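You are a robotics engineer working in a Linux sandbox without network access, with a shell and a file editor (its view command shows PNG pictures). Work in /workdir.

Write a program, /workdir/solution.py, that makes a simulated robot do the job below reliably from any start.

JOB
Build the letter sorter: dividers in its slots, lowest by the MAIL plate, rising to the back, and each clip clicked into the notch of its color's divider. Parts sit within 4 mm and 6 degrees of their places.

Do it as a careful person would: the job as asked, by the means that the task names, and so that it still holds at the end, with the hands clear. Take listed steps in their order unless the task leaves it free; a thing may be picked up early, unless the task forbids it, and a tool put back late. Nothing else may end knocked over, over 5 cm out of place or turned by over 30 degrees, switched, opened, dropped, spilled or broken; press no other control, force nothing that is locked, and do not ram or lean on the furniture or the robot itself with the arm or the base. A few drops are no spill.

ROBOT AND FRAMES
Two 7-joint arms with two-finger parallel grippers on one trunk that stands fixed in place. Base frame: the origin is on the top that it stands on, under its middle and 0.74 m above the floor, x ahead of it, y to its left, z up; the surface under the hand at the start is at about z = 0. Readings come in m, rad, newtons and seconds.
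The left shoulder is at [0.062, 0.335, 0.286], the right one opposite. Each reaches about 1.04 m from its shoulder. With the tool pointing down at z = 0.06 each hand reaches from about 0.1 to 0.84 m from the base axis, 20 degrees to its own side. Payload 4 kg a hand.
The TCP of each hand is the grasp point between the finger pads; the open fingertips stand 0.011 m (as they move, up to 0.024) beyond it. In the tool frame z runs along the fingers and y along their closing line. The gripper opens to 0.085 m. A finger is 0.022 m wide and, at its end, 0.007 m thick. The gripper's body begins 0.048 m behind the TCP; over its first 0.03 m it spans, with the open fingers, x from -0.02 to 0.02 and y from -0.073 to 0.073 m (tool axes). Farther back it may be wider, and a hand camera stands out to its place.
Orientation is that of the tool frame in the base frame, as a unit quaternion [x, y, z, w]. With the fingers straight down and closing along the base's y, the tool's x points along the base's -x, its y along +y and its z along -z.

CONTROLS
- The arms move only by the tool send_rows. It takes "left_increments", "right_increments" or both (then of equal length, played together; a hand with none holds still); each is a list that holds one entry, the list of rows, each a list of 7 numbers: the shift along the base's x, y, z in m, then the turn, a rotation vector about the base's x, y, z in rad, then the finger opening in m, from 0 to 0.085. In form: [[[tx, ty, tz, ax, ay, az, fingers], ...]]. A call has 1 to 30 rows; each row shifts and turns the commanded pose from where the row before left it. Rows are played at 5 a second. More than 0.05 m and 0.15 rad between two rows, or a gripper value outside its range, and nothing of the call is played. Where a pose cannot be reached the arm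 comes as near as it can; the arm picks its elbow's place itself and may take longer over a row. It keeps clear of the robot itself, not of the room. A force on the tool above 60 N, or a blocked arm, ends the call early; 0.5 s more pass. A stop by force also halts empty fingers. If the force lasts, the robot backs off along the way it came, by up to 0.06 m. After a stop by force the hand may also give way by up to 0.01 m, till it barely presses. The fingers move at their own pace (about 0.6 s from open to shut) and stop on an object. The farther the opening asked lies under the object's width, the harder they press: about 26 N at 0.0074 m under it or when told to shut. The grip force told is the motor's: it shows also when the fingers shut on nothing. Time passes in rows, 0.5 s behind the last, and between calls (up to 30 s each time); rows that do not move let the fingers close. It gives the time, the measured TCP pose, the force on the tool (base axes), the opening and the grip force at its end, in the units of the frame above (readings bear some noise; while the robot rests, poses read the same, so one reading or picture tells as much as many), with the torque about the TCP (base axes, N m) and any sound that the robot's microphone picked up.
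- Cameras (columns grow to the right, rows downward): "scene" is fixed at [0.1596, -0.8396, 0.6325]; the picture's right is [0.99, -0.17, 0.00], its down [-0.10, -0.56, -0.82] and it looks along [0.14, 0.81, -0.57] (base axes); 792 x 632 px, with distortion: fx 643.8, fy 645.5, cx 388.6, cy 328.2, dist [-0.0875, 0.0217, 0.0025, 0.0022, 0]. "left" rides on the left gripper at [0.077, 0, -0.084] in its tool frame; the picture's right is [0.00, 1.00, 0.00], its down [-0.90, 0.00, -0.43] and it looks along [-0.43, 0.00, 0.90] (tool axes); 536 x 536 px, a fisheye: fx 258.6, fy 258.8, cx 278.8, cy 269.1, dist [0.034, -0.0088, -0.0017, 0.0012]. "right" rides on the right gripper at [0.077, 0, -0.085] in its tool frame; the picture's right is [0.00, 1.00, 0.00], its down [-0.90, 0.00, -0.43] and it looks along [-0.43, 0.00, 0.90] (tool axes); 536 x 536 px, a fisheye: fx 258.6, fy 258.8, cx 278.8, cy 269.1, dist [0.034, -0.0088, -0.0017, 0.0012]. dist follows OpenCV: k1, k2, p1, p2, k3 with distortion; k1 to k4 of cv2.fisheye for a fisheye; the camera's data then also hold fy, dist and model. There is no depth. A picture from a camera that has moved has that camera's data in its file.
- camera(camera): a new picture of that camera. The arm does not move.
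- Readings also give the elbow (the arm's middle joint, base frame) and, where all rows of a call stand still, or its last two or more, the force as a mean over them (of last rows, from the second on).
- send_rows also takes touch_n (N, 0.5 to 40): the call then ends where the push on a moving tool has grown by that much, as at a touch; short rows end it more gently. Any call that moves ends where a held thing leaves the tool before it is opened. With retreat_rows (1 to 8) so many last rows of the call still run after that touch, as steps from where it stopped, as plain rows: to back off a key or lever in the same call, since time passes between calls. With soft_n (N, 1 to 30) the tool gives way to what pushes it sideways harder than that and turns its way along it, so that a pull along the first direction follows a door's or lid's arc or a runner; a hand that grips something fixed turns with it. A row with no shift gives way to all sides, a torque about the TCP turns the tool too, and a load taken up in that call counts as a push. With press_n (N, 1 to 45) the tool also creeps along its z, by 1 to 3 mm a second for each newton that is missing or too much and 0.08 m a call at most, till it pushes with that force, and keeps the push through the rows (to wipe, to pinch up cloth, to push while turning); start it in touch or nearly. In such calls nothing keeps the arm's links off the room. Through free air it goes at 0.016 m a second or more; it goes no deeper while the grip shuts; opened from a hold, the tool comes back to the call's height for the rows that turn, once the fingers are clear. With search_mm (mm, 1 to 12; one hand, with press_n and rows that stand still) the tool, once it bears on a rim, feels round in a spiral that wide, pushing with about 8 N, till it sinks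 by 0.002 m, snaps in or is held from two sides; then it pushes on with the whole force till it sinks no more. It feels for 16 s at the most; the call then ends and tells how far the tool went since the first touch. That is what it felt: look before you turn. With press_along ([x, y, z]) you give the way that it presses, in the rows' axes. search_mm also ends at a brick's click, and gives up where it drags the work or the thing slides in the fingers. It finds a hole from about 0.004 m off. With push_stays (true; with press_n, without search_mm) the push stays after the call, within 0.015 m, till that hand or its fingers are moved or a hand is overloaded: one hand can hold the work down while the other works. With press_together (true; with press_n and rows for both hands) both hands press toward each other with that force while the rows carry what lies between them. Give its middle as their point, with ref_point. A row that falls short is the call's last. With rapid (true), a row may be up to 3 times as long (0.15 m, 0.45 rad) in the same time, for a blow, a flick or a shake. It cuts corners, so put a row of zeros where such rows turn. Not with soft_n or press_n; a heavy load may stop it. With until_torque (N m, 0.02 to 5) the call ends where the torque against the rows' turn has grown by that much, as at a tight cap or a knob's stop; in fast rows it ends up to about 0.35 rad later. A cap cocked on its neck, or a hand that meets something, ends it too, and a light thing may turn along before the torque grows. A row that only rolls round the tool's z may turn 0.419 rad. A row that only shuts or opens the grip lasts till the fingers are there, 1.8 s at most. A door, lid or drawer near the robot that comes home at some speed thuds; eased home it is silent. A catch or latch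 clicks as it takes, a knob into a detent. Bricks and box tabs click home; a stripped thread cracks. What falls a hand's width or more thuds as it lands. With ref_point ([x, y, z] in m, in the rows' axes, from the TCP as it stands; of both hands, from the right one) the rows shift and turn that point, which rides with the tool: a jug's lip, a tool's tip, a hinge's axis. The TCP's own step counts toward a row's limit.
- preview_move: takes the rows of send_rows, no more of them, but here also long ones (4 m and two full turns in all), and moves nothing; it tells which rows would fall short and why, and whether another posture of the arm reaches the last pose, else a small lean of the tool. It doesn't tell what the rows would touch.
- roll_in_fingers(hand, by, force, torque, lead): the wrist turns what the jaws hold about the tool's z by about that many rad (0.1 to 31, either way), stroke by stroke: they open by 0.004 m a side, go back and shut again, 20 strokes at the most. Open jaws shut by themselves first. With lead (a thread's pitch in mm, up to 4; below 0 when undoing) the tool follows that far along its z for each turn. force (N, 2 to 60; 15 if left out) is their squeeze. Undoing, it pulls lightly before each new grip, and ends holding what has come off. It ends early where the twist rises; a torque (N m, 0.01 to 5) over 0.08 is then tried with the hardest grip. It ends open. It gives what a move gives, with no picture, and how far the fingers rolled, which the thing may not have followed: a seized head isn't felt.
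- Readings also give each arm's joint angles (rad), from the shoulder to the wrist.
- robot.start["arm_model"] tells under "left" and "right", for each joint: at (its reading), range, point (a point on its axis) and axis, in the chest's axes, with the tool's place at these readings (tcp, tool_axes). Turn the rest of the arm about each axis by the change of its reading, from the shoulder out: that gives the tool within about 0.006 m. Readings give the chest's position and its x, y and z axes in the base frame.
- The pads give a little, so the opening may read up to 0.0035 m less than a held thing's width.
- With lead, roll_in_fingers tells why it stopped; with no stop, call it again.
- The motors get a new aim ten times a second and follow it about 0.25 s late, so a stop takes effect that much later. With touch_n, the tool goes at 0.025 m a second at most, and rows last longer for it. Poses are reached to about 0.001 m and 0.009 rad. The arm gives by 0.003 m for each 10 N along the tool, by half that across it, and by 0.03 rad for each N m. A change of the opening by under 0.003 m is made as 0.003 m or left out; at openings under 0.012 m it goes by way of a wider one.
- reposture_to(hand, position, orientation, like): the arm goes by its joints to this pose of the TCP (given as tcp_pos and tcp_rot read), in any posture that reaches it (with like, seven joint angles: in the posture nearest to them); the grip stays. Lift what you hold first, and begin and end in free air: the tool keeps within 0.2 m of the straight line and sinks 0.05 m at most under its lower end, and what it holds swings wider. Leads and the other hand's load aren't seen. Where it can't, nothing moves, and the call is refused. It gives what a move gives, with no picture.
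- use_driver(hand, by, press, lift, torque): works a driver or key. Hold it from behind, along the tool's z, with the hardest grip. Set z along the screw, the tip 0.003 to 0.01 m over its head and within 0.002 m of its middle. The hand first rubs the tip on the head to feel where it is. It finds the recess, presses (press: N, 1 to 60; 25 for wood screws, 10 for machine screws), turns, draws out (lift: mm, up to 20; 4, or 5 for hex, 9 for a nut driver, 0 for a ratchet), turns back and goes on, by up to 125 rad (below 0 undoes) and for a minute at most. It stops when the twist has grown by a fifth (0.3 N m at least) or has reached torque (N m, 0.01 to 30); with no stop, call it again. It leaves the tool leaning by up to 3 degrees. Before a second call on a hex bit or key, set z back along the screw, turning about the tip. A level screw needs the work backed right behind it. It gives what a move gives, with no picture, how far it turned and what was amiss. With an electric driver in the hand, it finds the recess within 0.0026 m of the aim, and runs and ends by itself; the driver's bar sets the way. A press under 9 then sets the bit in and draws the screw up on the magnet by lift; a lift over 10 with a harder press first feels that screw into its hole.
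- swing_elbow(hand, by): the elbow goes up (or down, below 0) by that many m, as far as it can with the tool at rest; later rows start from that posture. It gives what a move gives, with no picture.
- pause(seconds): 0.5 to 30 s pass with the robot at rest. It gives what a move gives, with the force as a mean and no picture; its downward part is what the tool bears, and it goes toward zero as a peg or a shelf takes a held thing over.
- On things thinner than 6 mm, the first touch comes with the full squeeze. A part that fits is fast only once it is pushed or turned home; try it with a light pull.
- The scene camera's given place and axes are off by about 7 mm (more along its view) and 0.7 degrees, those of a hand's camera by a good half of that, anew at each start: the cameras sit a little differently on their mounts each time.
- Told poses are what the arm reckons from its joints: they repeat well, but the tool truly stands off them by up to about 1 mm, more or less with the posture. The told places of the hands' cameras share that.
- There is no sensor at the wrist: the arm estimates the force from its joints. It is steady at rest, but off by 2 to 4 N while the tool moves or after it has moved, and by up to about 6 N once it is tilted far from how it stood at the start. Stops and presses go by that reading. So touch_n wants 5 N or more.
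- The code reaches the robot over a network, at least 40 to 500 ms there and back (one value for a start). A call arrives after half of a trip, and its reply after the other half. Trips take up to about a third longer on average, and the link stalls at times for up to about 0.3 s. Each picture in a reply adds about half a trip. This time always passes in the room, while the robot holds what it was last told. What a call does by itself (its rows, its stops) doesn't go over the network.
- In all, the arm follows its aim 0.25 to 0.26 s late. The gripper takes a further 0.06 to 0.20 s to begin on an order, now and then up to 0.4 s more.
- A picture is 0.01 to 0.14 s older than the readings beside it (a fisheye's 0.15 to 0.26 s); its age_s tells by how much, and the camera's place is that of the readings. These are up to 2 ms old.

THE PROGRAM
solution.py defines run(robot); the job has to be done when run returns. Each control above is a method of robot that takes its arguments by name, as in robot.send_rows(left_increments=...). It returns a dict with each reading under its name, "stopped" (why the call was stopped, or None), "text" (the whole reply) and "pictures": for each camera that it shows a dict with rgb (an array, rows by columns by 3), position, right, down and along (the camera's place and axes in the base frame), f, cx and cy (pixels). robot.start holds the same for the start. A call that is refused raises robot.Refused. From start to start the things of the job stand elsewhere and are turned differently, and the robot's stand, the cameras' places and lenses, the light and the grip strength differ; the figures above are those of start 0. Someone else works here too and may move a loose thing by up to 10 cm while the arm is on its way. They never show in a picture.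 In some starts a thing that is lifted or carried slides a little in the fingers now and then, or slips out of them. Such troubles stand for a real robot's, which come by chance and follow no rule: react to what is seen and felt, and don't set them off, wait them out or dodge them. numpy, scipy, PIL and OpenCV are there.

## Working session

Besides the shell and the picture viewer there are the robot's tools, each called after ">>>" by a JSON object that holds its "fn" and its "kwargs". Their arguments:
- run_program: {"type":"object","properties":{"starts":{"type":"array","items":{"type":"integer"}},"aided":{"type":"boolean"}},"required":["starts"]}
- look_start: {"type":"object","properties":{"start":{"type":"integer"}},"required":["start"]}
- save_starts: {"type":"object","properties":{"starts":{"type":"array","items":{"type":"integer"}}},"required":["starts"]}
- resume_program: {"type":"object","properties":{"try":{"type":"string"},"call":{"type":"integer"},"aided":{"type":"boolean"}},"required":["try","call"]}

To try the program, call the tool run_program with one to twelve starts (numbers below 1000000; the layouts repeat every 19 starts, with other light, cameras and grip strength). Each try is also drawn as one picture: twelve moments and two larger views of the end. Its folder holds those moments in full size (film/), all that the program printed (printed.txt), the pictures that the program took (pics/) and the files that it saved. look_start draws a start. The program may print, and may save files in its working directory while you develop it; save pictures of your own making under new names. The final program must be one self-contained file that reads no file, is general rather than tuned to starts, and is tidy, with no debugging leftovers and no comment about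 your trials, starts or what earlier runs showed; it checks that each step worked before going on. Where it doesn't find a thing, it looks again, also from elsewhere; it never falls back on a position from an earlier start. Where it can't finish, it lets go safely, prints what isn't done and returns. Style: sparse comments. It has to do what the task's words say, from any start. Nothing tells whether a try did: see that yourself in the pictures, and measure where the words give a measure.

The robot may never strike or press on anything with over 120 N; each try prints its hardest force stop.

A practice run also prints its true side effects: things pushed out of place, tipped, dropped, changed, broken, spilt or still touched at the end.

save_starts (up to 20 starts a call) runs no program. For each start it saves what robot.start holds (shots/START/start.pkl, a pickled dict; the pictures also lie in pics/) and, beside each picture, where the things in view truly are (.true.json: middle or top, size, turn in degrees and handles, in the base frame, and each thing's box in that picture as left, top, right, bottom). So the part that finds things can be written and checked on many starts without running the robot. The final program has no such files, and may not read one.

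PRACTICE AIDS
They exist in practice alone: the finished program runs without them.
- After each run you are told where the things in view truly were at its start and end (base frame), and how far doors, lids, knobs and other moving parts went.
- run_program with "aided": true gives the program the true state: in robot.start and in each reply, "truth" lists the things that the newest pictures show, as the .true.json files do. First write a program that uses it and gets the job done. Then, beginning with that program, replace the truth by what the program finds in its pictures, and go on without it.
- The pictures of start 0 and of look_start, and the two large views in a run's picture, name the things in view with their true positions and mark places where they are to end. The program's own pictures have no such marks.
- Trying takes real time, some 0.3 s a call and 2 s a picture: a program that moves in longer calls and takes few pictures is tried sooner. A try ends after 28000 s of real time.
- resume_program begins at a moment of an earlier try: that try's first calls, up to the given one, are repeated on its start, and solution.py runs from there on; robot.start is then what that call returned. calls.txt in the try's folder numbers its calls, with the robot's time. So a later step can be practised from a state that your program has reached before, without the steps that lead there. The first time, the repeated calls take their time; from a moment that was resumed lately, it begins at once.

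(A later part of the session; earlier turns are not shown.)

```bash
cd /workdir && wc -l src/* solution.py && cat dev/build.sh && cat src/1_core.py src/2_view.py
```

```text
   212 src/1_core.py
   121 src/2_view.py
   239 src/3_parts.py
   268 src/4_find.py
   312 src/5_hand.py
   138 src/6_grasps.py
   348 src/7_job.py
  1735 solution.py
  3373 total
#!/bin/bash
cd /workdir
if [ "$1" = final ]; then cat src/*.py > solution.py; else cat src/*.py dev/tail.py > solution.py; fi
[ -n "$2" ] && echo "$2" >> solution.py
python -c "import runpy; runpy.run_path('solution.py')" && wc -l solution.py
"""Builds the letter sorter: dividers into the base by height, then each clip onto its divider."""
import functools
import itertools
from collections import namedtuple

import cv2
import numpy as np
from scipy import ndimage
from scipy.sparse.csgraph import dijkstra
from scipy.spatial.transform import Rotation

X, Y, Z = np.eye(3)
CORNERS = np.array(list(itertools.product((-0.5, 0.5), repeat=3)))
DOWN = np.diag([-1.0, 1.0, -1.0, 1.0])
COLORS = ("red", "yellow", "green", "blue")
# Hue range in degrees, and the saturation from which a pixel counts fully.
PAINTS = {"red": (-36, 6, 0.7), "yellow": (-96, -75, 0.7), "green": (-165, -98, 0.4), "blue": (75, 150, 0.35),
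          "wood": (-76, -58, 0.35), "brown": (-49, -12, 0.2), "brass": (-95, -62, 0.4)}

BASE_SIZE = np.array([0.190, 0.122, 0.024])
SLOT_PLACES = (-0.042, -0.014, 0.014, 0.042)
SLOT_SIZE = (0.1215, 0.0055)
DIVIDER_HEIGHTS = (0.065, 0.081, 0.097, 0.113)
DIVIDER_LENGTH, DIVIDER_THICKNESS = 0.170, 0.004
FOOT_HEIGHT = 0.007
TONGUE_LENGTH, TONGUE_HEIGHT = 0.120, 0.015
NOTCH_LENGTH, NOTCH_DEPTH = 0.041, 0.006
STRIPE_SIZE, STRIPE_PLACE, STRIPE_DROP = (0.047, 0.011), 0.0505, 0.0095
CLIP_SIZE = np.array([0.040, 0.014, 0.025])
CHANNEL_WIDTH, CHANNEL_DEPTH = 0.005, 0.012

OPEN = 0.085
FINGER_WIDTH = 0.022
SPARE, LET_GO = 0.014, 0.006
STANDOFF = 0.045
SAFE_HEIGHT = 0.155
FOUND = 0.35
EDGE_NOISE = 1.5
FOCUS = 0.145


class Trouble(Exception):
    """A step did not work out; the caller may look again and retry."""


class Lost(Trouble):
    """The sorter is not where it was."""


# ---------------------------------------------------------------- geometry

def frame(rotation=np.eye(3), position=(0, 0, 0)):
    pose = np.eye(4)
    pose[:3, :3], pose[:3, 3] = rotation, position
    return pose


def shift(*vector):
    return frame(position=np.ravel(vector))


def turn(axis, degrees):
    return frame(Rotation.from_rotvec(np.radians(degrees) * np.asarray(axis, float)).as_matrix())


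def twist(six):
    return frame(Rotation.from_rotvec(six[3:]).as_matrix(), six[:3])


def carry(pose, points):
    return np.asarray(points) @ pose[:3, :3].T + pose[:3, 3]


def placed(pose, balls):
    return np.c_[carry(pose, balls[:, :3]), balls[:, 3]]


def squared(pose):
    return frame(Rotation.from_matrix(pose[:3, :3]).as_matrix(), pose[:3, 3])


def unit(vectors):
    return vectors / (np.linalg.norm(vectors, axis=-1, keepdims=True) + 1e-12)


def heading(pose):
    return np.degrees(np.arctan2(pose[1, 0], pose[0, 0]))


def level(pose, height):
    return shift(*pose[:2, 3], height) @ turn(Z, heading(pose))


def rotation_between(a, b):
    return Rotation.from_matrix(b[:3, :3] @ a[:3, :3].T).as_rotvec()


def distance(a, b):
    return np.linalg.norm(a[:3, 3] - b[:3, 3])


inverse = np.linalg.inv


def box_gaps(boxes, points):
    """Signed distance from each point to the nearest box; a box is (pose, size)."""
    gaps = np.full(points.shape[:-1], np.inf)
    for pose, size in boxes:
        over = np.abs((points - pose[:3, 3]) @ pose[:3, :3]) - np.asarray(size) / 2
        gaps = np.minimum(gaps, np.linalg.norm(np.maximum(over, 0), axis=-1) + np.minimum(over.max(-1), 0))
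    return gaps


def ball_gaps(centers, radii, others):
    """Smallest gap between each set of balls (sets x balls x 3) and fixed balls (rows of x, y, z, r)."""
    squares = (centers ** 2).sum(-1)[..., None] - 2 * centers @ others[:, :3].T + (others[:, :3] ** 2).sum(-1)
    return (np.sqrt(np.maximum(squares, 0)) - others[:, 3] - radii[:, None]).min((-1, -2))


# ---------------------------------------------------------------- the robot's shape

def fingertip(opening):
    """How far the fingertips stand beyond the TCP."""
    return np.sqrt(0.0575 ** 2 - (opening / 2 - 0.0055) ** 2) - 0.033


def gripper_balls(opening):
    """Balls (x, y, z, r in the tool frame) that cover the gripper."""
    tip, half = fingertip(opening), opening / 2
    swing = 0.68 - 0.8 * opening / OPEN
    inner, outer = np.array([half + 0.0077, tip - 0.0445]), np.array([half + 0.0257, tip - 0.051])
    crank = np.array([0.0306 + 0.0317 * np.cos(swing), 0.0317 * np.sin(swing) - 0.0835])
    finger = [(x, half + 0.0035, tip - 0.0035 - 0.0065 * k, 0.0036) for x in (-0.008, 0, 0.008) for k in range(6)]
    finger += [(0, half + 0.007, tip - back, 0.007) for back in (0.014, 0.024, 0.034)]
    for a, b, width, count in ((inner, outer, 0.008, 3), (outer, crank, 0.007, 5), (inner, (0.013, -0.078), 0.012, 5)):
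        finger += [(x, *point, 0.0075) for point in np.linspace(a, b, count) for x in (-width, width)]
    finger += [(0, 0.018, -0.078, 0.021), (-0.044, 0.009, -0.106, 0.021), (-0.044, 0.009, -0.124, 0.021),
               (0.057, 0.03, -0.152, 0.02)]
    middle = [(0, 0, -0.108, 0.04), (0.057, 0, -0.152, 0.02), (0.084, 0, -0.098, 0.02)]
    middle += [(0, 0, -back, 0.043) for back in (0.14, 0.18, 0.22)]
    return np.vstack([finger, np.array(finger) * (1, -1, 1, 1), middle])


HULL = np.array([(0, side * y, z, radius) for side in (-1, 1)
                 for y, z, radius in ((0.02, 0.005, 0.022), (0.04, -0.035, 0.03), (0.04, -0.07, 0.032))]
                + [(0, 0, -0.108, 0.045), (0, 0, -0.14, 0.045), (-0.044, 0, -0.115, 0.035), (0.084, 0, -0.098, 0.022),
                   (0.057, 0.02, -0.152, 0.03), (0.057, -0.02, -0.152, 0.03)])
TRUNK = np.array([(0, 0, z, 0.035) for z in np.arange(0.1, 1.2, 0.04)]
                 + [(x, 0, 0.05, 0.055) for x in (-0.04, 0, 0.03)])
SIDE_ROOM = 0.62
PARKING = {"right": (0.4, -0.6, 0.44), "left": (0.42, 0.45, 0.38)}


class Arm:
    """Kinematics of one arm."""

    LINKS = ((0, 1, 4, 0.052), (1, 3, 10, 0.058), (3, 5, 8, 0.05), (5, 6, 5, 0.044))

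    def __init__(self, model, chest):
        self.at = np.array(model["at"])
        self.low, self.high = np.array(model["range"]).T
        self.points = np.array(model["point"]) + chest
        self.axes = unit(np.array(model["axis"]))
        self.tool = frame(Rotation.from_matrix(np.array(model["tool_axes"]).T).as_matrix(),
                          np.array(model["tcp"]) + chest)
        self.pedestal = np.array([(*self.points[0, :2], z, 0.05) for z in np.arange(0.02, 0.3, 0.03)])
        self.radii = np.concatenate([[radius] * count for _, _, count, radius in self.LINKS])

    def forward(self, q):
        """Joint points, joint axes and tool poses for rows of joint angles."""
        q = np.atleast_2d(q)
        moved = np.tile(np.eye(4), (len(q), 1, 1))
        points, axes = [], []
        for point, axis, angle in zip(self.points, self.axes, (q - self.at).T):
            points.append(moved[:, :3, :3] @ point + moved[:, :3, 3])
            axes.append(moved[:, :3, :3] @ axis)
            moved[:, :3, :3] = moved[:, :3, :3] @ Rotation.from_rotvec(angle[:, None] * axis).as_matrix()
            moved[:, :3, 3] = points[-1] - moved[:, :3, :3] @ point
        return np.stack(points, 1), np.stack(axes, 1), moved @ self.tool

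    def solve(self, poses, q, steps=22):
        """Joint angles near q that reach the poses, and which of them do."""
        q = np.array(q, float)
        for _ in range(steps):
            points, axes, tools = self.forward(q)
            turns = Rotation.from_matrix(poses[:, :3, :3] @ tools[:, :3, :3].transpose(0, 2, 1)).as_rotvec()
            error = np.hstack([poses[:, :3, 3] - tools[:, :3, 3], 0.3 * turns])
            jacobian = np.concatenate([np.cross(axes, tools[:, None, :3, 3] - points), 0.3 * axes], 2)
            normal = jacobian.transpose(0, 2, 1) @ jacobian + 1e-4 * np.eye(6)
            step = (jacobian @ np.linalg.solve(normal, error[..., None]))[..., 0]
            q += step / np.maximum(1, 2 * np.abs(step).max(1, keepdims=True))
            q[:, ::2] = (q[:, ::2] + np.pi) % (2 * np.pi) - np.pi
            q[:, 1::2] = np.clip(q[:, 1::2], self.low[1::2], self.high[1::2])
        return q, np.linalg.norm(error, axis=1) < 5e-4

    def seeds(self, poses):
        """Elbow-up guesses with the elbow swung by several amounts: poses x swings x 7."""
        wrist = poses[:, :3, 3] - 0.31 * poses[:, :3, 2] - self.points[1]
        bearing = np.arctan2(wrist[:, 1], wrist[:, 0]) * np.sign(self.axes[0, 2])
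        return np.array([[(angle + 0.6 * swing, 0.5, swing, 1.6, -0.5 * swing, 1.1, 0)
                          for swing in (-1.2, -0.6, 0, 0.6, 1.2)] for angle in bearing])

    def link_centers(self, points):
        return np.concatenate([np.linspace(points[:, a], points[:, b], count, axis=1)
                               for a, b, count, _ in self.LINKS], 1)

    def strain(self, q):
        """A cost for postures near a joint's end, near a singularity or with the elbow far out."""
        slack = np.minimum(q - self.low, self.high - q)
        cost = (np.clip(1 - slack / 0.3, 0, None) ** 2).sum(1) + 0.15 * np.abs(q[:, 2])
        cost += np.clip(1 - np.abs(q[:, 5]) / 0.4, 0, None) + np.clip(1 - q[:, 3] / 0.6, 0, None)
        return np.where((slack.min(1) > 0.05) & (q[:, 3] > 0.25), cost, np.inf)


# ---------------------------------------------------------------- pictures

def camera_pose(picture):
    axes = np.column_stack([picture["right"], picture["down"], picture["along"]])
    return frame(Rotation.from_matrix(axes).as_matrix(), picture["position"])


def behind_balls(eye, points, balls):
    rays = points - eye
    centers = balls[:, :3] - eye
    along = unit(rays) @ centers.T
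    aside = (centers ** 2).sum(1) - along ** 2
    nearer = along < np.linalg.norm(rays, axis=1, keepdims=True)
    return ((aside < (balls[:, 3] + 0.001) ** 2) & (along > 0.02) & nearer).any(1)


def first_hits(eye, points, boxes):
    """The box that each ray from the eye through a point meets first, or -1."""
    poses, halves = np.array([pose for pose, _ in boxes]), np.array([size for _, size in boxes])[:, None] / 2
    start = (eye - poses[:, None, :3, 3]) @ poses[:, :3, :3]
    rays = (points - eye) @ poses[:, :3, :3] + 1e-12
    near, far = (-halves - start) / rays, (halves - start) / rays
    enter, leave = np.minimum(near, far).max(2), np.maximum(near, far).min(2)
    enter[(enter > leave) | (enter < 0)] = np.inf
    return np.where(np.isfinite(enter.min(0)), enter.argmin(0), -1)


def likeness(rgb, paint):
    """How much each pixel looks like the paint; for a slot, how dark it is."""
    if paint == "slot":
        return -np.log(rgb.mean(-1) + 0.03)
    lowest, highest, saturation = PAINTS[paint]
    red, green, blue = np.moveaxis(np.log(rgb + 0.03), -1, 0)
    hue = np.degrees(np.arctan2(blue - green, red - green))
    within = np.clip(np.minimum(hue - lowest, highest - hue) / 4 + 0.5, 0, 1)
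    return within * np.clip(2 * np.hypot(red - green, blue - green) / saturation - 1, 0, 1)


class View:
    """A picture of a hand's fisheye camera, balanced so that the desk is white."""

    def __init__(self, picture, hand):
        self.hand = hand
        self.told = camera_pose(picture)
        self.offset = np.eye(4)
        self.focal = np.array([picture["f"], picture["fy"]])
        self.center = np.array([picture["cx"], picture["cy"]])
        self.distortion = np.r_[picture["dist"][::-1], 1.0]
        self.rgb = picture["rgb"].astype(np.float32)
        white = self.white()
        self.glare = (np.median(self.rgb, axis=2) > min(1.15 * white.mean(), 250)).astype(np.float32)
        self.rgb /= white
        self.opening = hand.width
        self.robot = np.vstack([TRUNK, hand.arm_balls()[:-9], hand.other.arm_balls(),
                                placed(hand.other.pose, gripper_balls(hand.other.width))])
        self.cover, self.maps = None, {}

    def white(self):
        pixels = self.rgb[::4, ::4].reshape(-1, 3)
        pale = pixels[pixels.min(1) > 0.72 * pixels.max(1)]
        bright = pale[pale.sum(1) > 0.7 * np.percentile(pale.sum(1), 90)]
        return np.median(bright, 0)

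    @property
    def pose(self):
        return self.told @ self.offset @ self.hand.correction

    @property
    def tool(self):
        return self.told @ self.offset @ inverse(self.hand.mount)

    @property
    def eye(self):
        return self.pose[:3, 3]

    def nudge(self, motion):
        self.offset = self.offset @ motion

    def project(self, points):
        pose = self.pose
        local = (points - pose[:3, 3]) @ pose[:3, :3]
        radius = np.hypot(local[..., 0], local[..., 1]) + 1e-12
        angle = np.arctan2(radius, local[..., 2])
        scale = angle * np.polyval(self.distortion, angle ** 2) / radius
        return local[..., :2] * scale[..., None] * self.focal + self.center

    def sample(self, pixels, image=None):
        pixels = pixels.astype(np.float32)
        return cv2.remap(self.rgb if image is None else image, pixels[..., 0], pixels[..., 1], cv2.INTER_LINEAR)

    def likeness(self, paint):
        if paint not in self.maps:
            self.maps[paint] = likeness(self.rgb, paint).astype(np.float32)
        return self.maps[paint]

    def in_picture(self, pixels):
        inside = (pixels > 4).all(-1) & (pixels < np.array(self.rgb.shape[1::-1]) - 5).all(-1)
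        return inside & (np.linalg.norm((pixels - self.center) / self.focal, axis=-1) < 1.08)

    def sees(self, points):
        own = carry(inverse(self.tool), np.vstack([self.eye, points]))
        hidden = behind_balls(own[0], own[1:], gripper_balls(self.opening)) | behind_balls(self.eye, points, self.robot)
        return self.in_picture(self.project(points)) & ~hidden

    def open_pixels(self):
        """1 where the picture shows the room rather than the robot."""
        if self.cover is None:
            rows, columns = np.indices(self.rgb.shape[:2])
            self.cover = self.in_picture(np.dstack([columns, rows])).astype(np.float32)
            balls = np.vstack([placed(self.tool, gripper_balls(self.opening)), self.robot])
            ranges = np.linalg.norm(balls[:, :3] - self.eye, axis=1)
            ahead = (balls[:, :3] - self.eye) @ self.pose[:3, 2] > 0.25 * ranges
            circle = np.exp(1j * np.linspace(0, 2 * np.pi, 12, endpoint=False))
            for ball in balls[ahead & (ranges > 1.8 * balls[:, 3])]:
                a = unit(np.cross(ball[:3] - self.eye, self.pose[:3, 0]))
                b = unit(np.cross(ball[:3] - self.eye, a))
                rim = ball[:3] + (ball[3] + 0.003) * (np.outer(circle.real, a) + np.outer(circle.imag, b))
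                cv2.fillConvexPoly(self.cover, self.project(rim).astype(np.int32), 0)
        return self.cover
```

```bash
cd /workdir && cat src/3_parts.py src/4_find.py
```

```text
# ---------------------------------------------------------------- the parts

class Part:
    """A rigid thing made of painted blocks (center, size, paint)."""

    def __init__(self, name, pose, blocks, spacing):
        self.name, self.pose, self.blocks = name, pose, blocks
        self.carried = []
        rows = []
        for index, (center, size, _) in enumerate(blocks):
            for axis, a, b in itertools.product(range(3), (-0.5, 0.5), (-0.5, 0.5)):
                count = int(size[axis] / spacing)
                for share in (np.arange(count) + 0.5) / max(count, 1) - 0.5:
                    rows.append((*(center + np.roll((share, a, b), axis) * size), axis, index))
        rows = np.array(rows)
        self.edges = rows[self.is_sharp(rows[:, :3])]
        corners = np.array([center + sign * np.array(size) / 2 for center, size, _ in blocks for sign in (-1, 1)])
        self.middle, self.size = (corners.max(0) + corners.min(0)) / 2, np.ptp(corners, axis=0)

    def is_sharp(self, points):
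        return np.ones(len(points), bool)

    def shown_edges(self):
        return self.edges

    def family(self):
        return [self] + [member for part in self.carried for member in part.family()]

    def put(self, pose):
        """Move to a pose, along with all that it carries."""
        moved = pose @ inverse(self.pose)
        for member in self.family():
            member.pose = squared(moved @ member.pose)

    def nudge(self, motion):
        self.put(self.pose @ motion)

    def seats(self, carrier):
        """The two poses, half a turn apart, in which it sits on its carrier."""
        return np.array([carrier.pose @ self.place() @ turn(Z, spin) for spin in (0, 180)])

    def seat(self, carrier):
        return max(self.seats(carrier), key=lambda pose: pose[:3, 0] @ self.pose[:3, 0])

    def is_home(self, carrier):
        seat = self.seat(carrier)
        return distance(self.pose, seat) < 0.003 and np.linalg.norm(rotation_between(self.pose, seat)) < 0.07

    @property
    def up(self):
        """Which of its axes points upward the most."""
        axis = np.abs(self.pose[2, :3]).argmax()
        return np.eye(3)[axis] * np.sign(self.pose[2, axis])

    def play(self):
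        """How far it may be off its pose, as it rests on a level surface or else leans on something."""
        if self.pose[2, :3] @ self.up < 0.995:
            return leeway(3, 3)
        return leeway(10 - 9 * np.abs(self.up), 0.3 + 10 * np.abs(self.up))

    def box(self):
        return self.pose @ shift(self.middle), self.size

    def corners(self):
        return carry(self.pose, self.middle + self.size * CORNERS)

    def balls(self, hold):
        """Balls in the tool frame that stand for the part while it is held."""
        radius = self.size.min() / 2
        spans = [np.linspace(radius - side / 2, side / 2 - radius, int(side / 0.02) + 2) for side in self.size]
        centers = np.unique(list(itertools.product(*spans)), axis=0) + self.middle
        return np.c_[carry(hold, centers), np.full(len(centers), radius)]


class Base(Part):
    """The origin is under its middle, x runs along the slots, and the MAIL plate faces -y."""

    def __init__(self, pose):
        top = BASE_SIZE[2]
        slots = [((0, y, top), (*SLOT_SIZE, 2e-5), "slot") for y in SLOT_PLACES]
        super().__init__("base", pose, [((0, 0, top / 2), BASE_SIZE, "brown"), *slots], 0.0027)

    def shown_edges(self):
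        return self.edges[~np.isin(self.edges[:, 4], [1 + DIVIDER_HEIGHTS.index(d.height) for d in self.carried])]


class Divider(Part):
    """The origin is in the middle of its top line, x runs along it and z points up."""

    MARK = np.array([STRIPE_PLACE, 0, -STRIPE_DROP])

    def __init__(self, color, height, pose):
        self.color, self.height = color, height
        ear, board = (DIVIDER_LENGTH - NOTCH_LENGTH) / 2, height - TONGUE_HEIGHT - NOTCH_DEPTH
        blocks = [((0, 0, -NOTCH_DEPTH - board / 2), (DIVIDER_LENGTH, DIVIDER_THICKNESS, board), "wood"),
                  ((0, 0, TONGUE_HEIGHT / 2 - height), (TONGUE_LENGTH, DIVIDER_THICKNESS, TONGUE_HEIGHT), "wood")]
        for side in (-1, 1):
            blocks.append(((side * (NOTCH_LENGTH + ear) / 2, 0, -NOTCH_DEPTH / 2),
                           (ear, DIVIDER_THICKNESS, NOTCH_DEPTH), "wood"))
            blocks.append(((side * STRIPE_PLACE, 0, -STRIPE_DROP),
                           (STRIPE_SIZE[0], DIVIDER_THICKNESS + 2e-5, STRIPE_SIZE[1]), color))
        super().__init__(f"{color} divider", pose, blocks, 0.003)

    def is_sharp(self, points):
        return (DIVIDER_LENGTH / 2 - np.abs(points[:, 0]) > 0.008) | (points[:, 2] < -0.008)

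    def play(self):
        return leeway((2, 8, 0.5), (0.2, 0.2, 4)) if self.pose[2, 2] > 0.999 else super().play()

    def place(self):
        """Where it belongs, in the base's frame."""
        return shift(0, SLOT_PLACES[DIVIDER_HEIGHTS.index(self.height)], BASE_SIZE[2] - TONGUE_HEIGHT + self.height)


class Clip(Part):
    """The origin is in its middle, x runs along the channel and z points to the closed side."""

    MARK = np.zeros(3)

    def __init__(self, color, pose):
        self.color = color
        length, width, height = CLIP_SIZE
        wall = (width - CHANNEL_WIDTH) / 2
        blocks = [((0, 0, CHANNEL_DEPTH / 2), (length, width, height - CHANNEL_DEPTH), color)]
        blocks += [((0, side * (width - wall) / 2, (CHANNEL_DEPTH - height) / 2), (length, wall, CHANNEL_DEPTH), color)
                   for side in (-1, 1)]
        super().__init__(f"{color} clip", pose, blocks, 0.0015)

    def place(self):
        """Where it belongs, in its divider's frame."""
        return shift(0, 0, CLIP_SIZE[2] / 2 - NOTCH_DEPTH - CHANNEL_DEPTH)


# ---------------------------------------------------------------- fitting parts to pictures

class Outline:
    """The points of a part's painted edges that a view should show."""

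    def __init__(self, view, part, scene, paints):
        self.view, self.part = view, part
        scene = [part] + [other for other in scene if other is not part]
        boxes = [(item.pose @ shift(center), size) for item in scene for center, size, _ in item.blocks]
        painted = np.array([paint for item in scene for *_, paint in item.blocks] + ["room"])
        edges = part.shown_edges()
        edges = edges[np.isin(painted[edges[:, 4].astype(int)], paints or painted)]
        self.local, self.axis, self.block = edges[:, :3], edges[:, 3].astype(int), edges[:, 4].astype(int)
        points, _, normals = self.geometry()
        normals *= np.linalg.norm(points - view.eye, axis=1, keepdims=True) / view.focal.mean()
        within, inner, outer, beyond = (first_hits(view.eye, points + pixels * normals, boxes)
                                        for pixels in (-1.5, -0.1, 0.1, 2.5))
        keep = (inner == self.block) & (painted[outer] != painted[self.block])
        keep &= (painted[within] == painted[inner]) & (painted[beyond] == painted[outer])
        keep &= (painted[self.block] != "wood") | ~np.isin(outer, np.flatnonzero(painted[:len(part.blocks)] != "wood"))
        keep[keep] = view.sees(points[keep])
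        self.local, self.axis, self.block = self.local[keep], self.axis[keep], self.block[keep]
        self.paints = painted[self.block]

    def geometry(self):
        """The points, their edges' directions, and the outward directions across the line of sight."""
        pose = self.part.pose
        points, along = carry(pose, self.local), pose[:3, :3].T[self.axis]
        centers = carry(pose, [center for center, *_ in self.part.blocks])[self.block]
        normals = unit(np.cross(points - self.view.eye, along))
        return points, along, normals * np.sign((normals * (points - centers)).sum(1, keepdims=True))

    def measure(self, reach):
        """Search across each edge for the paint's border, up to `reach` pixels away."""
        self.points, along, self.normals = self.geometry()
        rays = self.points - self.view.eye
        self.pixel = np.linalg.norm(rays, axis=1) / self.view.focal.mean()
        steps = np.arange(-reach - 2, reach + 2.1, 0.5)
        line = self.points[:, None] + (self.pixel[:, None] * steps)[..., None] * self.normals[:, None]
        beside = (self.pixel[:, None] * np.cross(self.normals, unit(rays)))[:, None]
        rgb = np.mean([self.view.sample(self.view.project(line + k * beside)) for k in (-0.8, 0, 0.8)], 0)
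        like = np.zeros(rgb.shape[:2])
        for paint in set(self.paints):
            like[self.paints == paint] = likeness(rgb[self.paints == paint], paint)
        border = np.clip(like[:, :-8] - like[:, 8:], 0, 1)
        slope = np.linalg.norm(rgb[:, 2:] - rgb[:, :-2], axis=2)
        best = (border * slope[:, 3:-3] * np.exp(-0.5 * (steps[4:-4] / reach) ** 2)).argmax(1)
        rows = np.arange(len(best))
        before, peak, after = (slope[rows, best + k] for k in (2, 3, 4))
        self.miss = steps[best + 4] + np.clip(0.25 * (after - before) / np.maximum(2 * peak - before - after, 1e-6),
                                              -0.5, 0.5)
        self.found = border[rows, best] > 0.25
        washed_out = self.view.sample(self.view.project(line[:, int(2 * reach), None]), self.view.glare)[:, 0] > 0.5
        self.length = np.linalg.norm(np.cross(along, unit(rays)), axis=1) * (self.found | ~washed_out)
        self.strength = self.found * self.length * border[rows, best] * np.where(self.paints == "brown", 0.3, 1)

    def jacobian(self, owner):
        if isinstance(owner, Part) and self.part in owner.family():
            pose, sign = owner.pose, 1
        elif owner is self.view:
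            pose, sign = self.view.pose, -1
        elif owner is self.view.hand:
            pose, sign = self.view.tool @ shift(0, 0, FOCUS), -1
        else:
            return np.zeros((len(self.points), 6))
        normals = self.normals @ pose[:3, :3]
        return sign * np.hstack([normals, np.cross(carry(inverse(pose), self.points), normals)]) / self.pixel[:, None]


def leeway(millimeters, degrees):
    return np.r_[np.ones(3) * millimeters / 1000, np.ones(3) * np.radians(degrees)] + 1e-6


def fit(views, parts, scene, free, reach=10, paints=None):
    """Move the owners in `free` (parts, views or hands, each within its leeway) till the parts match the views.

    Returns for each part the share of its outline that was found in place."""
    weights = 1 / np.concatenate(list(free.values())) ** 2
    moved = np.zeros(len(weights))
    for stage, reach in enumerate((reach, reach, reach / 2, reach / 2, 3, 2, 2)):
        if stage in (0, 2, 5):
            outlines = [Outline(view, part, scene, paints) for view in views for part in parts
                        if view.in_picture(view.project(part.corners())).any()]
            outlines = [outline for outline in outlines if len(outline.local)]
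        if not outlines:
            break
        for outline in outlines:
            outline.measure(np.ceil(reach))
        miss = np.concatenate([outline.miss for outline in outlines])
        strength = np.concatenate([outline.strength for outline in outlines])
        jacobian = np.block([[outline.jacobian(owner) for owner in free] for outline in outlines])
        step = np.zeros(len(weights))
        for scale in (reach, reach / 2, reach / 4, reach / 4):
            weighted = jacobian.T * strength / (1 + ((miss - jacobian @ step) / scale) ** 2) ** 2 / EDGE_NOISE ** 2
            step = np.linalg.solve(weighted @ jacobian + np.diag(weights), weighted @ miss - weights * moved)
        moved += step
        for owner, six in zip(free, step.reshape(-1, 6)):
            owner.nudge(twist(six))
    shares = []
    for part in parts:
        own = [outline for outline in outlines if outline.part is part]
        in_place = sum(outline.length @ (outline.found & (np.abs(outline.miss) < 1.5)) for outline in own)
        shares.append(in_place / (sum(outline.length.sum() for outline in own) + 8))
    return shares


# ---------------------------------------------------------------- finding things on the desk

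class Grid:
    """Cells over the part of the desk that the hands reach."""

    LOW, HIGH = np.array([-0.04, -0.68]), np.array([0.64, 0.62])

    def __init__(self, step):
        self.step = step
        self.xy = np.dstack(np.meshgrid(*(np.arange(a, b, step) for a, b in zip(self.LOW, self.HIGH)), indexing="ij"))

    def layers(self, views, images, height):
        """What each view's image holds for the cells at that height, and whether the view shows them."""
        points = np.dstack([self.xy, np.full(self.xy.shape[:2], height)])
        pixels = [view.project(points) for view in views]
        values = [view.sample(at, image) for view, at, image in zip(views, pixels, images)]
        return np.array(values), np.array([view.sample(at, view.open_pixels()) > 0.99 for view, at in zip(views, pixels)])

    def index(self, xy):
        index = np.rint((xy - self.LOW) / self.step).astype(int).clip(0, np.array(self.xy.shape[:2]) - 1)
        return index[..., 0], index[..., 1]


def matches(views, paints, height, marks, count):
    """Level poses at which rectangles (x of the middle, length, width) best match the paints, best first."""
    grid = Grid(0.002)
    values, shown = grid.layers(views, [sum(map(view.likeness, paints)) for view in views], height)
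    evidence = ((values * shown).sum(0) / (shown.sum(0) + 0.5)).astype(np.float32)
    radius = max(abs(x) + np.hypot(length, width) / 2 for x, length, width in marks) + 0.01
    span = np.arange(-int(radius / grid.step), int(radius / grid.step) + 1) * grid.step
    offsets = np.dstack(np.meshgrid(span, span, indexing="ij"))
    yaws, scores = np.arange(0, 180, np.degrees(0.005 / radius)), []
    for yaw in yaws:
        local = offsets @ turn(Z, yaw)[:2, :2]
        outside = np.min([(np.abs(local - (x, 0)) - (length / 2, width / 2)).max(2) for x, length, width in marks], 0)
        inside, around = np.clip(0.5 - outside / grid.step, 0, 1), np.abs(outside - 0.006) < 0.003
        scores.append(cv2.filter2D(evidence, -1, (inside / inside.sum() - around / around.sum()).astype(np.float32)))
    best, angles = np.max(scores, 0), yaws[np.argmax(scores, 0)]
    peaks = map(tuple, np.argwhere((best == ndimage.maximum_filter(best, 21)) & (best > 0.08)))
    return [shift(*grid.xy[cell], height) @ turn(Z, angles[cell])
            for cell in sorted(peaks, key=lambda cell: -best[cell])[:count]]


def best_fitting(views, guesses, scene, room=None):
    """The guess that fits the views best, and the share of its outline that was found."""
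    shares = [fit(views, [part], scene, {part: part.play() if room is None else room}, 6)[0] for part in guesses]
    return (guesses[np.argmax(shares)], max(shares)) if shares else (None, 0)


def find_sorter(views, base, front, least=0.42):
    """Move the base, with all that it carries, to where it fits best; `front` is the way its plate roughly faces."""
    paints = ["brown", "wood"] if base.carried else ["brown"]
    peaks = matches(views, paints, BASE_SIZE[2], [(0, *BASE_SIZE[:2])], 3)
    members, results = [base, *base.carried], []
    for divider in base.carried:
        divider.put(divider.seat(base))
    for pose in [base.pose] + [peak @ shift(0, aside, 0) for peak in peaks for aside in (0, -0.014, 0.014)]:
        base.put(level(pose, 0) @ turn(Z, 180 * (pose[:3, 1] @ front > 0)))
        results.append((np.mean(fit(views, members, base.family(), {base: base.play()}, 8)), base.pose))
        if results[-1][0] > 0.58:
            break
    share, pose = max(results, key=lambda result: result[0])
    base.put(pose)
    if share < least:
        raise Trouble("the base is not to be seen")


def find_dividers(views, base):
    """The dividers that stand upright outside the base; each height is given to one color only."""
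    colors = [color for color in COLORS if color not in [divider.color for divider in base.carried]]
    heights = [height for height in DIVIDER_HEIGHTS if height not in [divider.height for divider in base.carried]]
    stripes = [(side * STRIPE_PLACE, STRIPE_SIZE[0], 0.005) for side in (-1, 1)]
    room = leeway((10, 10, 1), (0.3, 0.5, 5))
    options = {}
    for color, height in itertools.product(colors, heights):
        guesses = [Divider(color, height, pose @ shift(0, 0, STRIPE_DROP))
                   for pose in matches(views, [color], FOOT_HEIGHT + height - STRIPE_DROP, stripes, 1)]
        options[color, height] = best_fitting(views, guesses, base.family(), room)
    order = max(itertools.permutations(colors), key=lambda row: sum(options[key][1] ** 2 for key in zip(row, heights)))
    found = [options[key][0] for key in zip(order, heights) if options[key][0]]
    return [divider for divider in found if fit(views, [divider], base.family() + found, {divider: room}, 4)[0] > FOUND]


def find_clip(views, color, scene):
    """A clip that rests on the desk or on a low thing, or else wherever it has fallen."""
    length, width, height = CLIP_SIZE
    for floor in (0, 0.021):
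        poses = [pose @ shift(0, 0, -width / 2) @ turn(X, 90)
                 for pose in matches(views, [color], floor + width, [(0, length, height)], 2)]
        poses += [pose @ shift(0, 0, -height / 2)
                  for pose in matches(views, [color], floor + height, [(0, length, width)], 2)]
        clip, share = best_fitting(views, [Clip(color, pose) for pose in poses], scene)
        if share > 0.68:
            break
    else:
        clip = find_fallen(views, Clip(color, np.eye(4)), scene)
    if clip and closed_side(views, clip, scene) < 0:
        clip.nudge(turn(X, 180))
    return clip


def without_parts(view, paint, scene):
    """The likeness to a paint, blanked where the known parts bear it."""
    image = view.likeness(paint).copy()
    for part in scene:
        for center, size, _ in (block for block in part.blocks if block[2] == paint):
            corners = carry(part.pose, center + CORNERS * np.add(size, 0.004))
            if view.in_picture(view.project(corners)).any():
                cv2.fillConvexPoly(image, cv2.convexHull(view.project(corners).astype(np.int32)), 0)
    return cv2.GaussianBlur(image, (0, 0), 1.5) * view.open_pixels()


def color_peaks(views, images, count):
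    """The places in the room at which the views agree most on small patches in their images."""
    grid, heights = Grid(0.004), np.arange(0.004, 0.135, 0.006)
    patches = [image - cv2.morphologyEx(image, cv2.MORPH_OPEN, np.ones((31, 31))) for image in images]
    layers = (grid.layers(views, patches, height) for height in heights)
    score = ndimage.gaussian_filter([values.sum(0) / (shown.sum(0) + 2) for values, shown in layers], (0.6, 1.5, 1.5))
    peaks = map(tuple, np.argwhere((score == ndimage.maximum_filter(score, 9)) & (score > 0.04)))
    return [np.r_[grid.xy[cell[1:]], heights[cell[0]]] for cell in sorted(peaks, key=lambda cell: -score[cell])[:count]]


def find_fallen(views, part, scene):
    """Look for a part in any pose: try many turns about each patch of its color, and fit the likeliest."""
    images = {paint: [without_parts(view, paint, scene) for view in views] for *_, paint in part.blocks}
    turns = Rotation.random(15000, random_state=0).as_matrix()
    results = [(0, part.pose)]
    for peak in color_peaks(views, images[part.color], 5):
        score = 0
        for center, size, paint in part.blocks:
            points = peak + (center + 0.85 * CORNERS * size - part.MARK) @ turns.transpose(0, 2, 1)
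            seen = sum(view.sample(view.project(points), image) for view, image in zip(views, images[paint]))
            score += seen.mean(1) - 200 * np.clip(-0.006 - points[..., 2].min(1), 0, None)
        for _ in range(6):
            rotation = turns[score.argmax()]
            score[(np.abs(rotation.T @ turns).diagonal(0, 1, 2) > 0.93).all(1)] = -np.inf
            part.put(frame(rotation, peak - rotation @ part.MARK))
            results.append((fit(views, [part], scene, {part: leeway(10, 20)}, 8)[0], part.pose))
        if max(share for share, _ in results) > 0.68:
            break
    share, pose = max(results, key=lambda result: result[0])
    part.put(pose)
    return part if share > 0.45 else None


def face_colors(view, pose, normal, spans, scene=()):
    """The colors on a grid (xs, ys, zs) of a face, and how squarely the view shows it: 0 where it doesn't."""
    points = carry(pose, np.stack(np.meshgrid(*spans, indexing="ij"), -1).squeeze())
    flat = points.reshape(-1, 3)
    hidden = ~view.sees(flat) | np.array([first_hits(view.eye, flat, [part.box()]) >= 0 for part in scene]).any(0)
    facing = max(unit(view.eye - flat.mean(0)) @ pose[:3, :3] @ normal, 0)
    return view.sample(view.project(points)), facing * (hidden.mean() < 0.1)


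def clip_marks(view, pose, scene):
    """How well the view shows a clip's channel, and the print beside its closed side, where the pose has them."""
    half, across, marks = CLIP_SIZE / 2, (-0.0048, 0, 0.0048), 0
    faces = [(-Z, np.linspace(-0.015, 0.015, 9), -half[2], 0.2)]
    faces += [(side * X, side * half[0], np.linspace(-0.01, -0.004, 4), 0) for side in (-1, 1)]
    for normal, xs, zs, expected in faces:
        rgb, facing = face_colors(view, pose, normal, (xs, across, zs), scene)
        wall, channel, other_wall = np.log(rgb + 0.03).mean(int(normal[0] != 0))
        contrast = min(np.abs(channel - wall).max(), np.abs(channel - other_wall).max())
        marks += facing ** 2 * (min(contrast, 0.6) - expected)
    for side in (-1, 1):
        spans = np.linspace(-0.014, 0.014, 29), side * half[1], np.linspace(-0.008, 0.008, 16)
        rgb, facing = face_colors(view, pose, side * Y, spans, scene)
        busy = np.abs(np.diff(rgb.mean(2), axis=0)).mean(0) + 1e-3
        marks += facing ** 4 * busy[8:].sum() / busy.sum()
    return marks


def closed_side(views, clip, scene):
    """Above 0 where the views bear out which side of the clip is the closed one, below 0 where it is the other."""
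    scene = [part for part in scene if part is not clip]
    return sum(clip_marks(view, clip.pose, scene) - clip_marks(view, clip.pose @ turn(X, 180), scene) for view in views)


def plate_vote(view, pose):
    """Above 0 where the view shows brass on the -y side of a base at that pose, below 0 where it shows none."""
    spans = np.linspace(-0.022, 0.022, 23), -BASE_SIZE[1] / 2, BASE_SIZE[2] / 2 + np.linspace(-0.005, 0.005, 5)
    rgb, facing = face_colors(view, pose, -Y, spans)
    return likeness(rgb, "brass").mean() - 0.25 if facing > 0.15 else 0.0


class Clutter:
    """Everything on the desk that is not a part: how high it stands, and where the desk is bare."""

    def __init__(self, views, parts):
        self.grid = grid = Grid(0.005)
        images = [self.marked(view, parts) for view in views]
        values, shown = grid.layers(views, images, 0.01)
        shown &= values[..., 3] < 1.01
        seen, plain = shown.sum(0), ((values[..., 3] > 0.5) & shown).sum(0)
        flat = self.agreeing(values, shown) >= np.clip(seen // 2, 1, 2)
        tall = np.zeros(seen.shape)
        for height in np.arange(0.04, SAFE_HEIGHT, 0.0075):
            tall[self.solid(views, images, flat, height)] = height + 0.005
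        for part in parts:
            tall[box_gaps([part.box()], np.dstack([grid.xy, np.full(seen.shape, part.box()[0][2, 3])])) < 0.02] = 0
        labels, _ = ndimage.label(tall, np.ones((3, 3)))
        tall[np.bincount(labels.ravel())[labels] < 10] = 0
        low = ndimage.binary_opening(plain < 0.25 * seen, np.ones((2, 2)))
        self.heights = np.maximum(0.025 * low, ndimage.grey_dilation(ndimage.grey_closing(tall, 5), 3))
        levels = np.arange(0, 0.3, grid.step)
        empty = levels >= self.heights[..., None]
        self.field = grid.step * (ndimage.distance_transform_edt(empty) - ndimage.distance_transform_edt(~empty))
        gray = (values[..., :3].mean(-1) / [[[np.median(value[mask][:, :3])]] for value, mask in zip(values, shown)])
        edges = np.array([ndimage.gaussian_gradient_magnitude(layer, 0.7) > 0.02 for layer in gray])
        bare = (seen >= 2) & (plain > 0.5 * seen) & ((edges & shown).sum(0) < 0.6 * seen) & (self.heights == 0)
        self.bare = grid.step * ndimage.distance_transform_edt(bare)

    @staticmethod
    def marked(view, parts):
        """The picture with a fourth layer: 1 where it is as plain as the desk, 2 where it shows a part."""
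        rgb = cv2.GaussianBlur(view.rgb, (0, 0), 1.2)
        plain = (rgb.min(2) > 0.4) & (rgb.min(2) > 0.68 * rgb.max(2))
        known = np.zeros(plain.shape, np.float32)
        for part in parts:
            if (unit(part.corners() - view.eye) @ view.pose[:3, 2]).min() > 0.1:
                cv2.fillConvexPoly(known, cv2.convexHull(view.project(part.corners()).astype(np.int32)), 2)
        plain = cv2.erode(plain.astype(np.float32), np.ones((5, 5)))
        return np.dstack([rgb, np.maximum(plain, cv2.dilate(known, np.ones((9, 9))))])

    @staticmethod
    def agreeing(values, shown):
        """For each view and cell, how many other views show nearly the same color there."""
        logs = np.log(values[..., :3] + 0.05)
        count = np.zeros(shown.shape, int)
        for a, b in itertools.combinations(range(len(logs)), 2):
            both = np.nonzero(shown[a] & shown[b])
            apart = logs[a][both] - logs[b][both]
            brighter = apart.mean(1)
            same = (np.abs(brighter) < 0.4) & (np.abs(apart - brighter[:, None]).max(1) < 0.12)
            count[a][both] += same
            count[b][both] += same
        return count

    def solid(self, views, images, flat, height):
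        """The cells at that height where the views agree on a color that nothing flat accounts for."""
        grid = self.grid
        values, shown = grid.layers(views, images, height)
        shown &= ~((values[..., 3] > 0.5) & shown).any(0)
        votes = 0
        for view, explained, agreed in zip(views, flat, self.agreeing(values, shown)):
            ground = view.eye[:2] + (grid.xy - view.eye[:2]) * (view.eye[2] - 0.01) / (view.eye[2] - height)
            inside = ((ground > grid.LOW) & (ground < grid.HIGH)).all(2)
            votes += inside & ~explained[grid.index(ground)] & (agreed > 0)
        return (votes >= 2) & (votes > 0.5 * shown.sum(0))

    def gaps(self, points):
        index = np.moveaxis((points - (*self.grid.LOW, 0)) / self.grid.step, -1, 0)
        return ndimage.map_coordinates(self.field, index, order=1, mode="nearest") - self.grid.step / 2

    def spots(self, near, parts, count):
        """Bare places on the desk with room around them, the handiest first."""
        points = np.dstack([self.grid.xy, np.full(self.bare.shape, 0.01)])
        room = np.minimum(self.bare, box_gaps([part.box() for part in parts], points))
        above = np.minimum(self.gaps(points + 0.08 * Z), box_gaps([part.box() for part in parts], points + 0.08 * Z))
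        score = 3 * np.minimum(room, 0.06) + np.minimum(above, 0.12) - 0.4 * np.linalg.norm(points - near, axis=2)
        score[(room < 0.033) | (points[..., 0] < 0.16) | (np.abs(points[..., 1]) > 0.5)] = -np.inf
        spots = []
        while len(spots) < count and np.isfinite(score.max()):
            spots.append(self.grid.xy[np.unravel_index(score.argmax(), score.shape)])
            score[np.linalg.norm(self.grid.xy - spots[-1], axis=2) < 0.04] = -np.inf
        return spots
```

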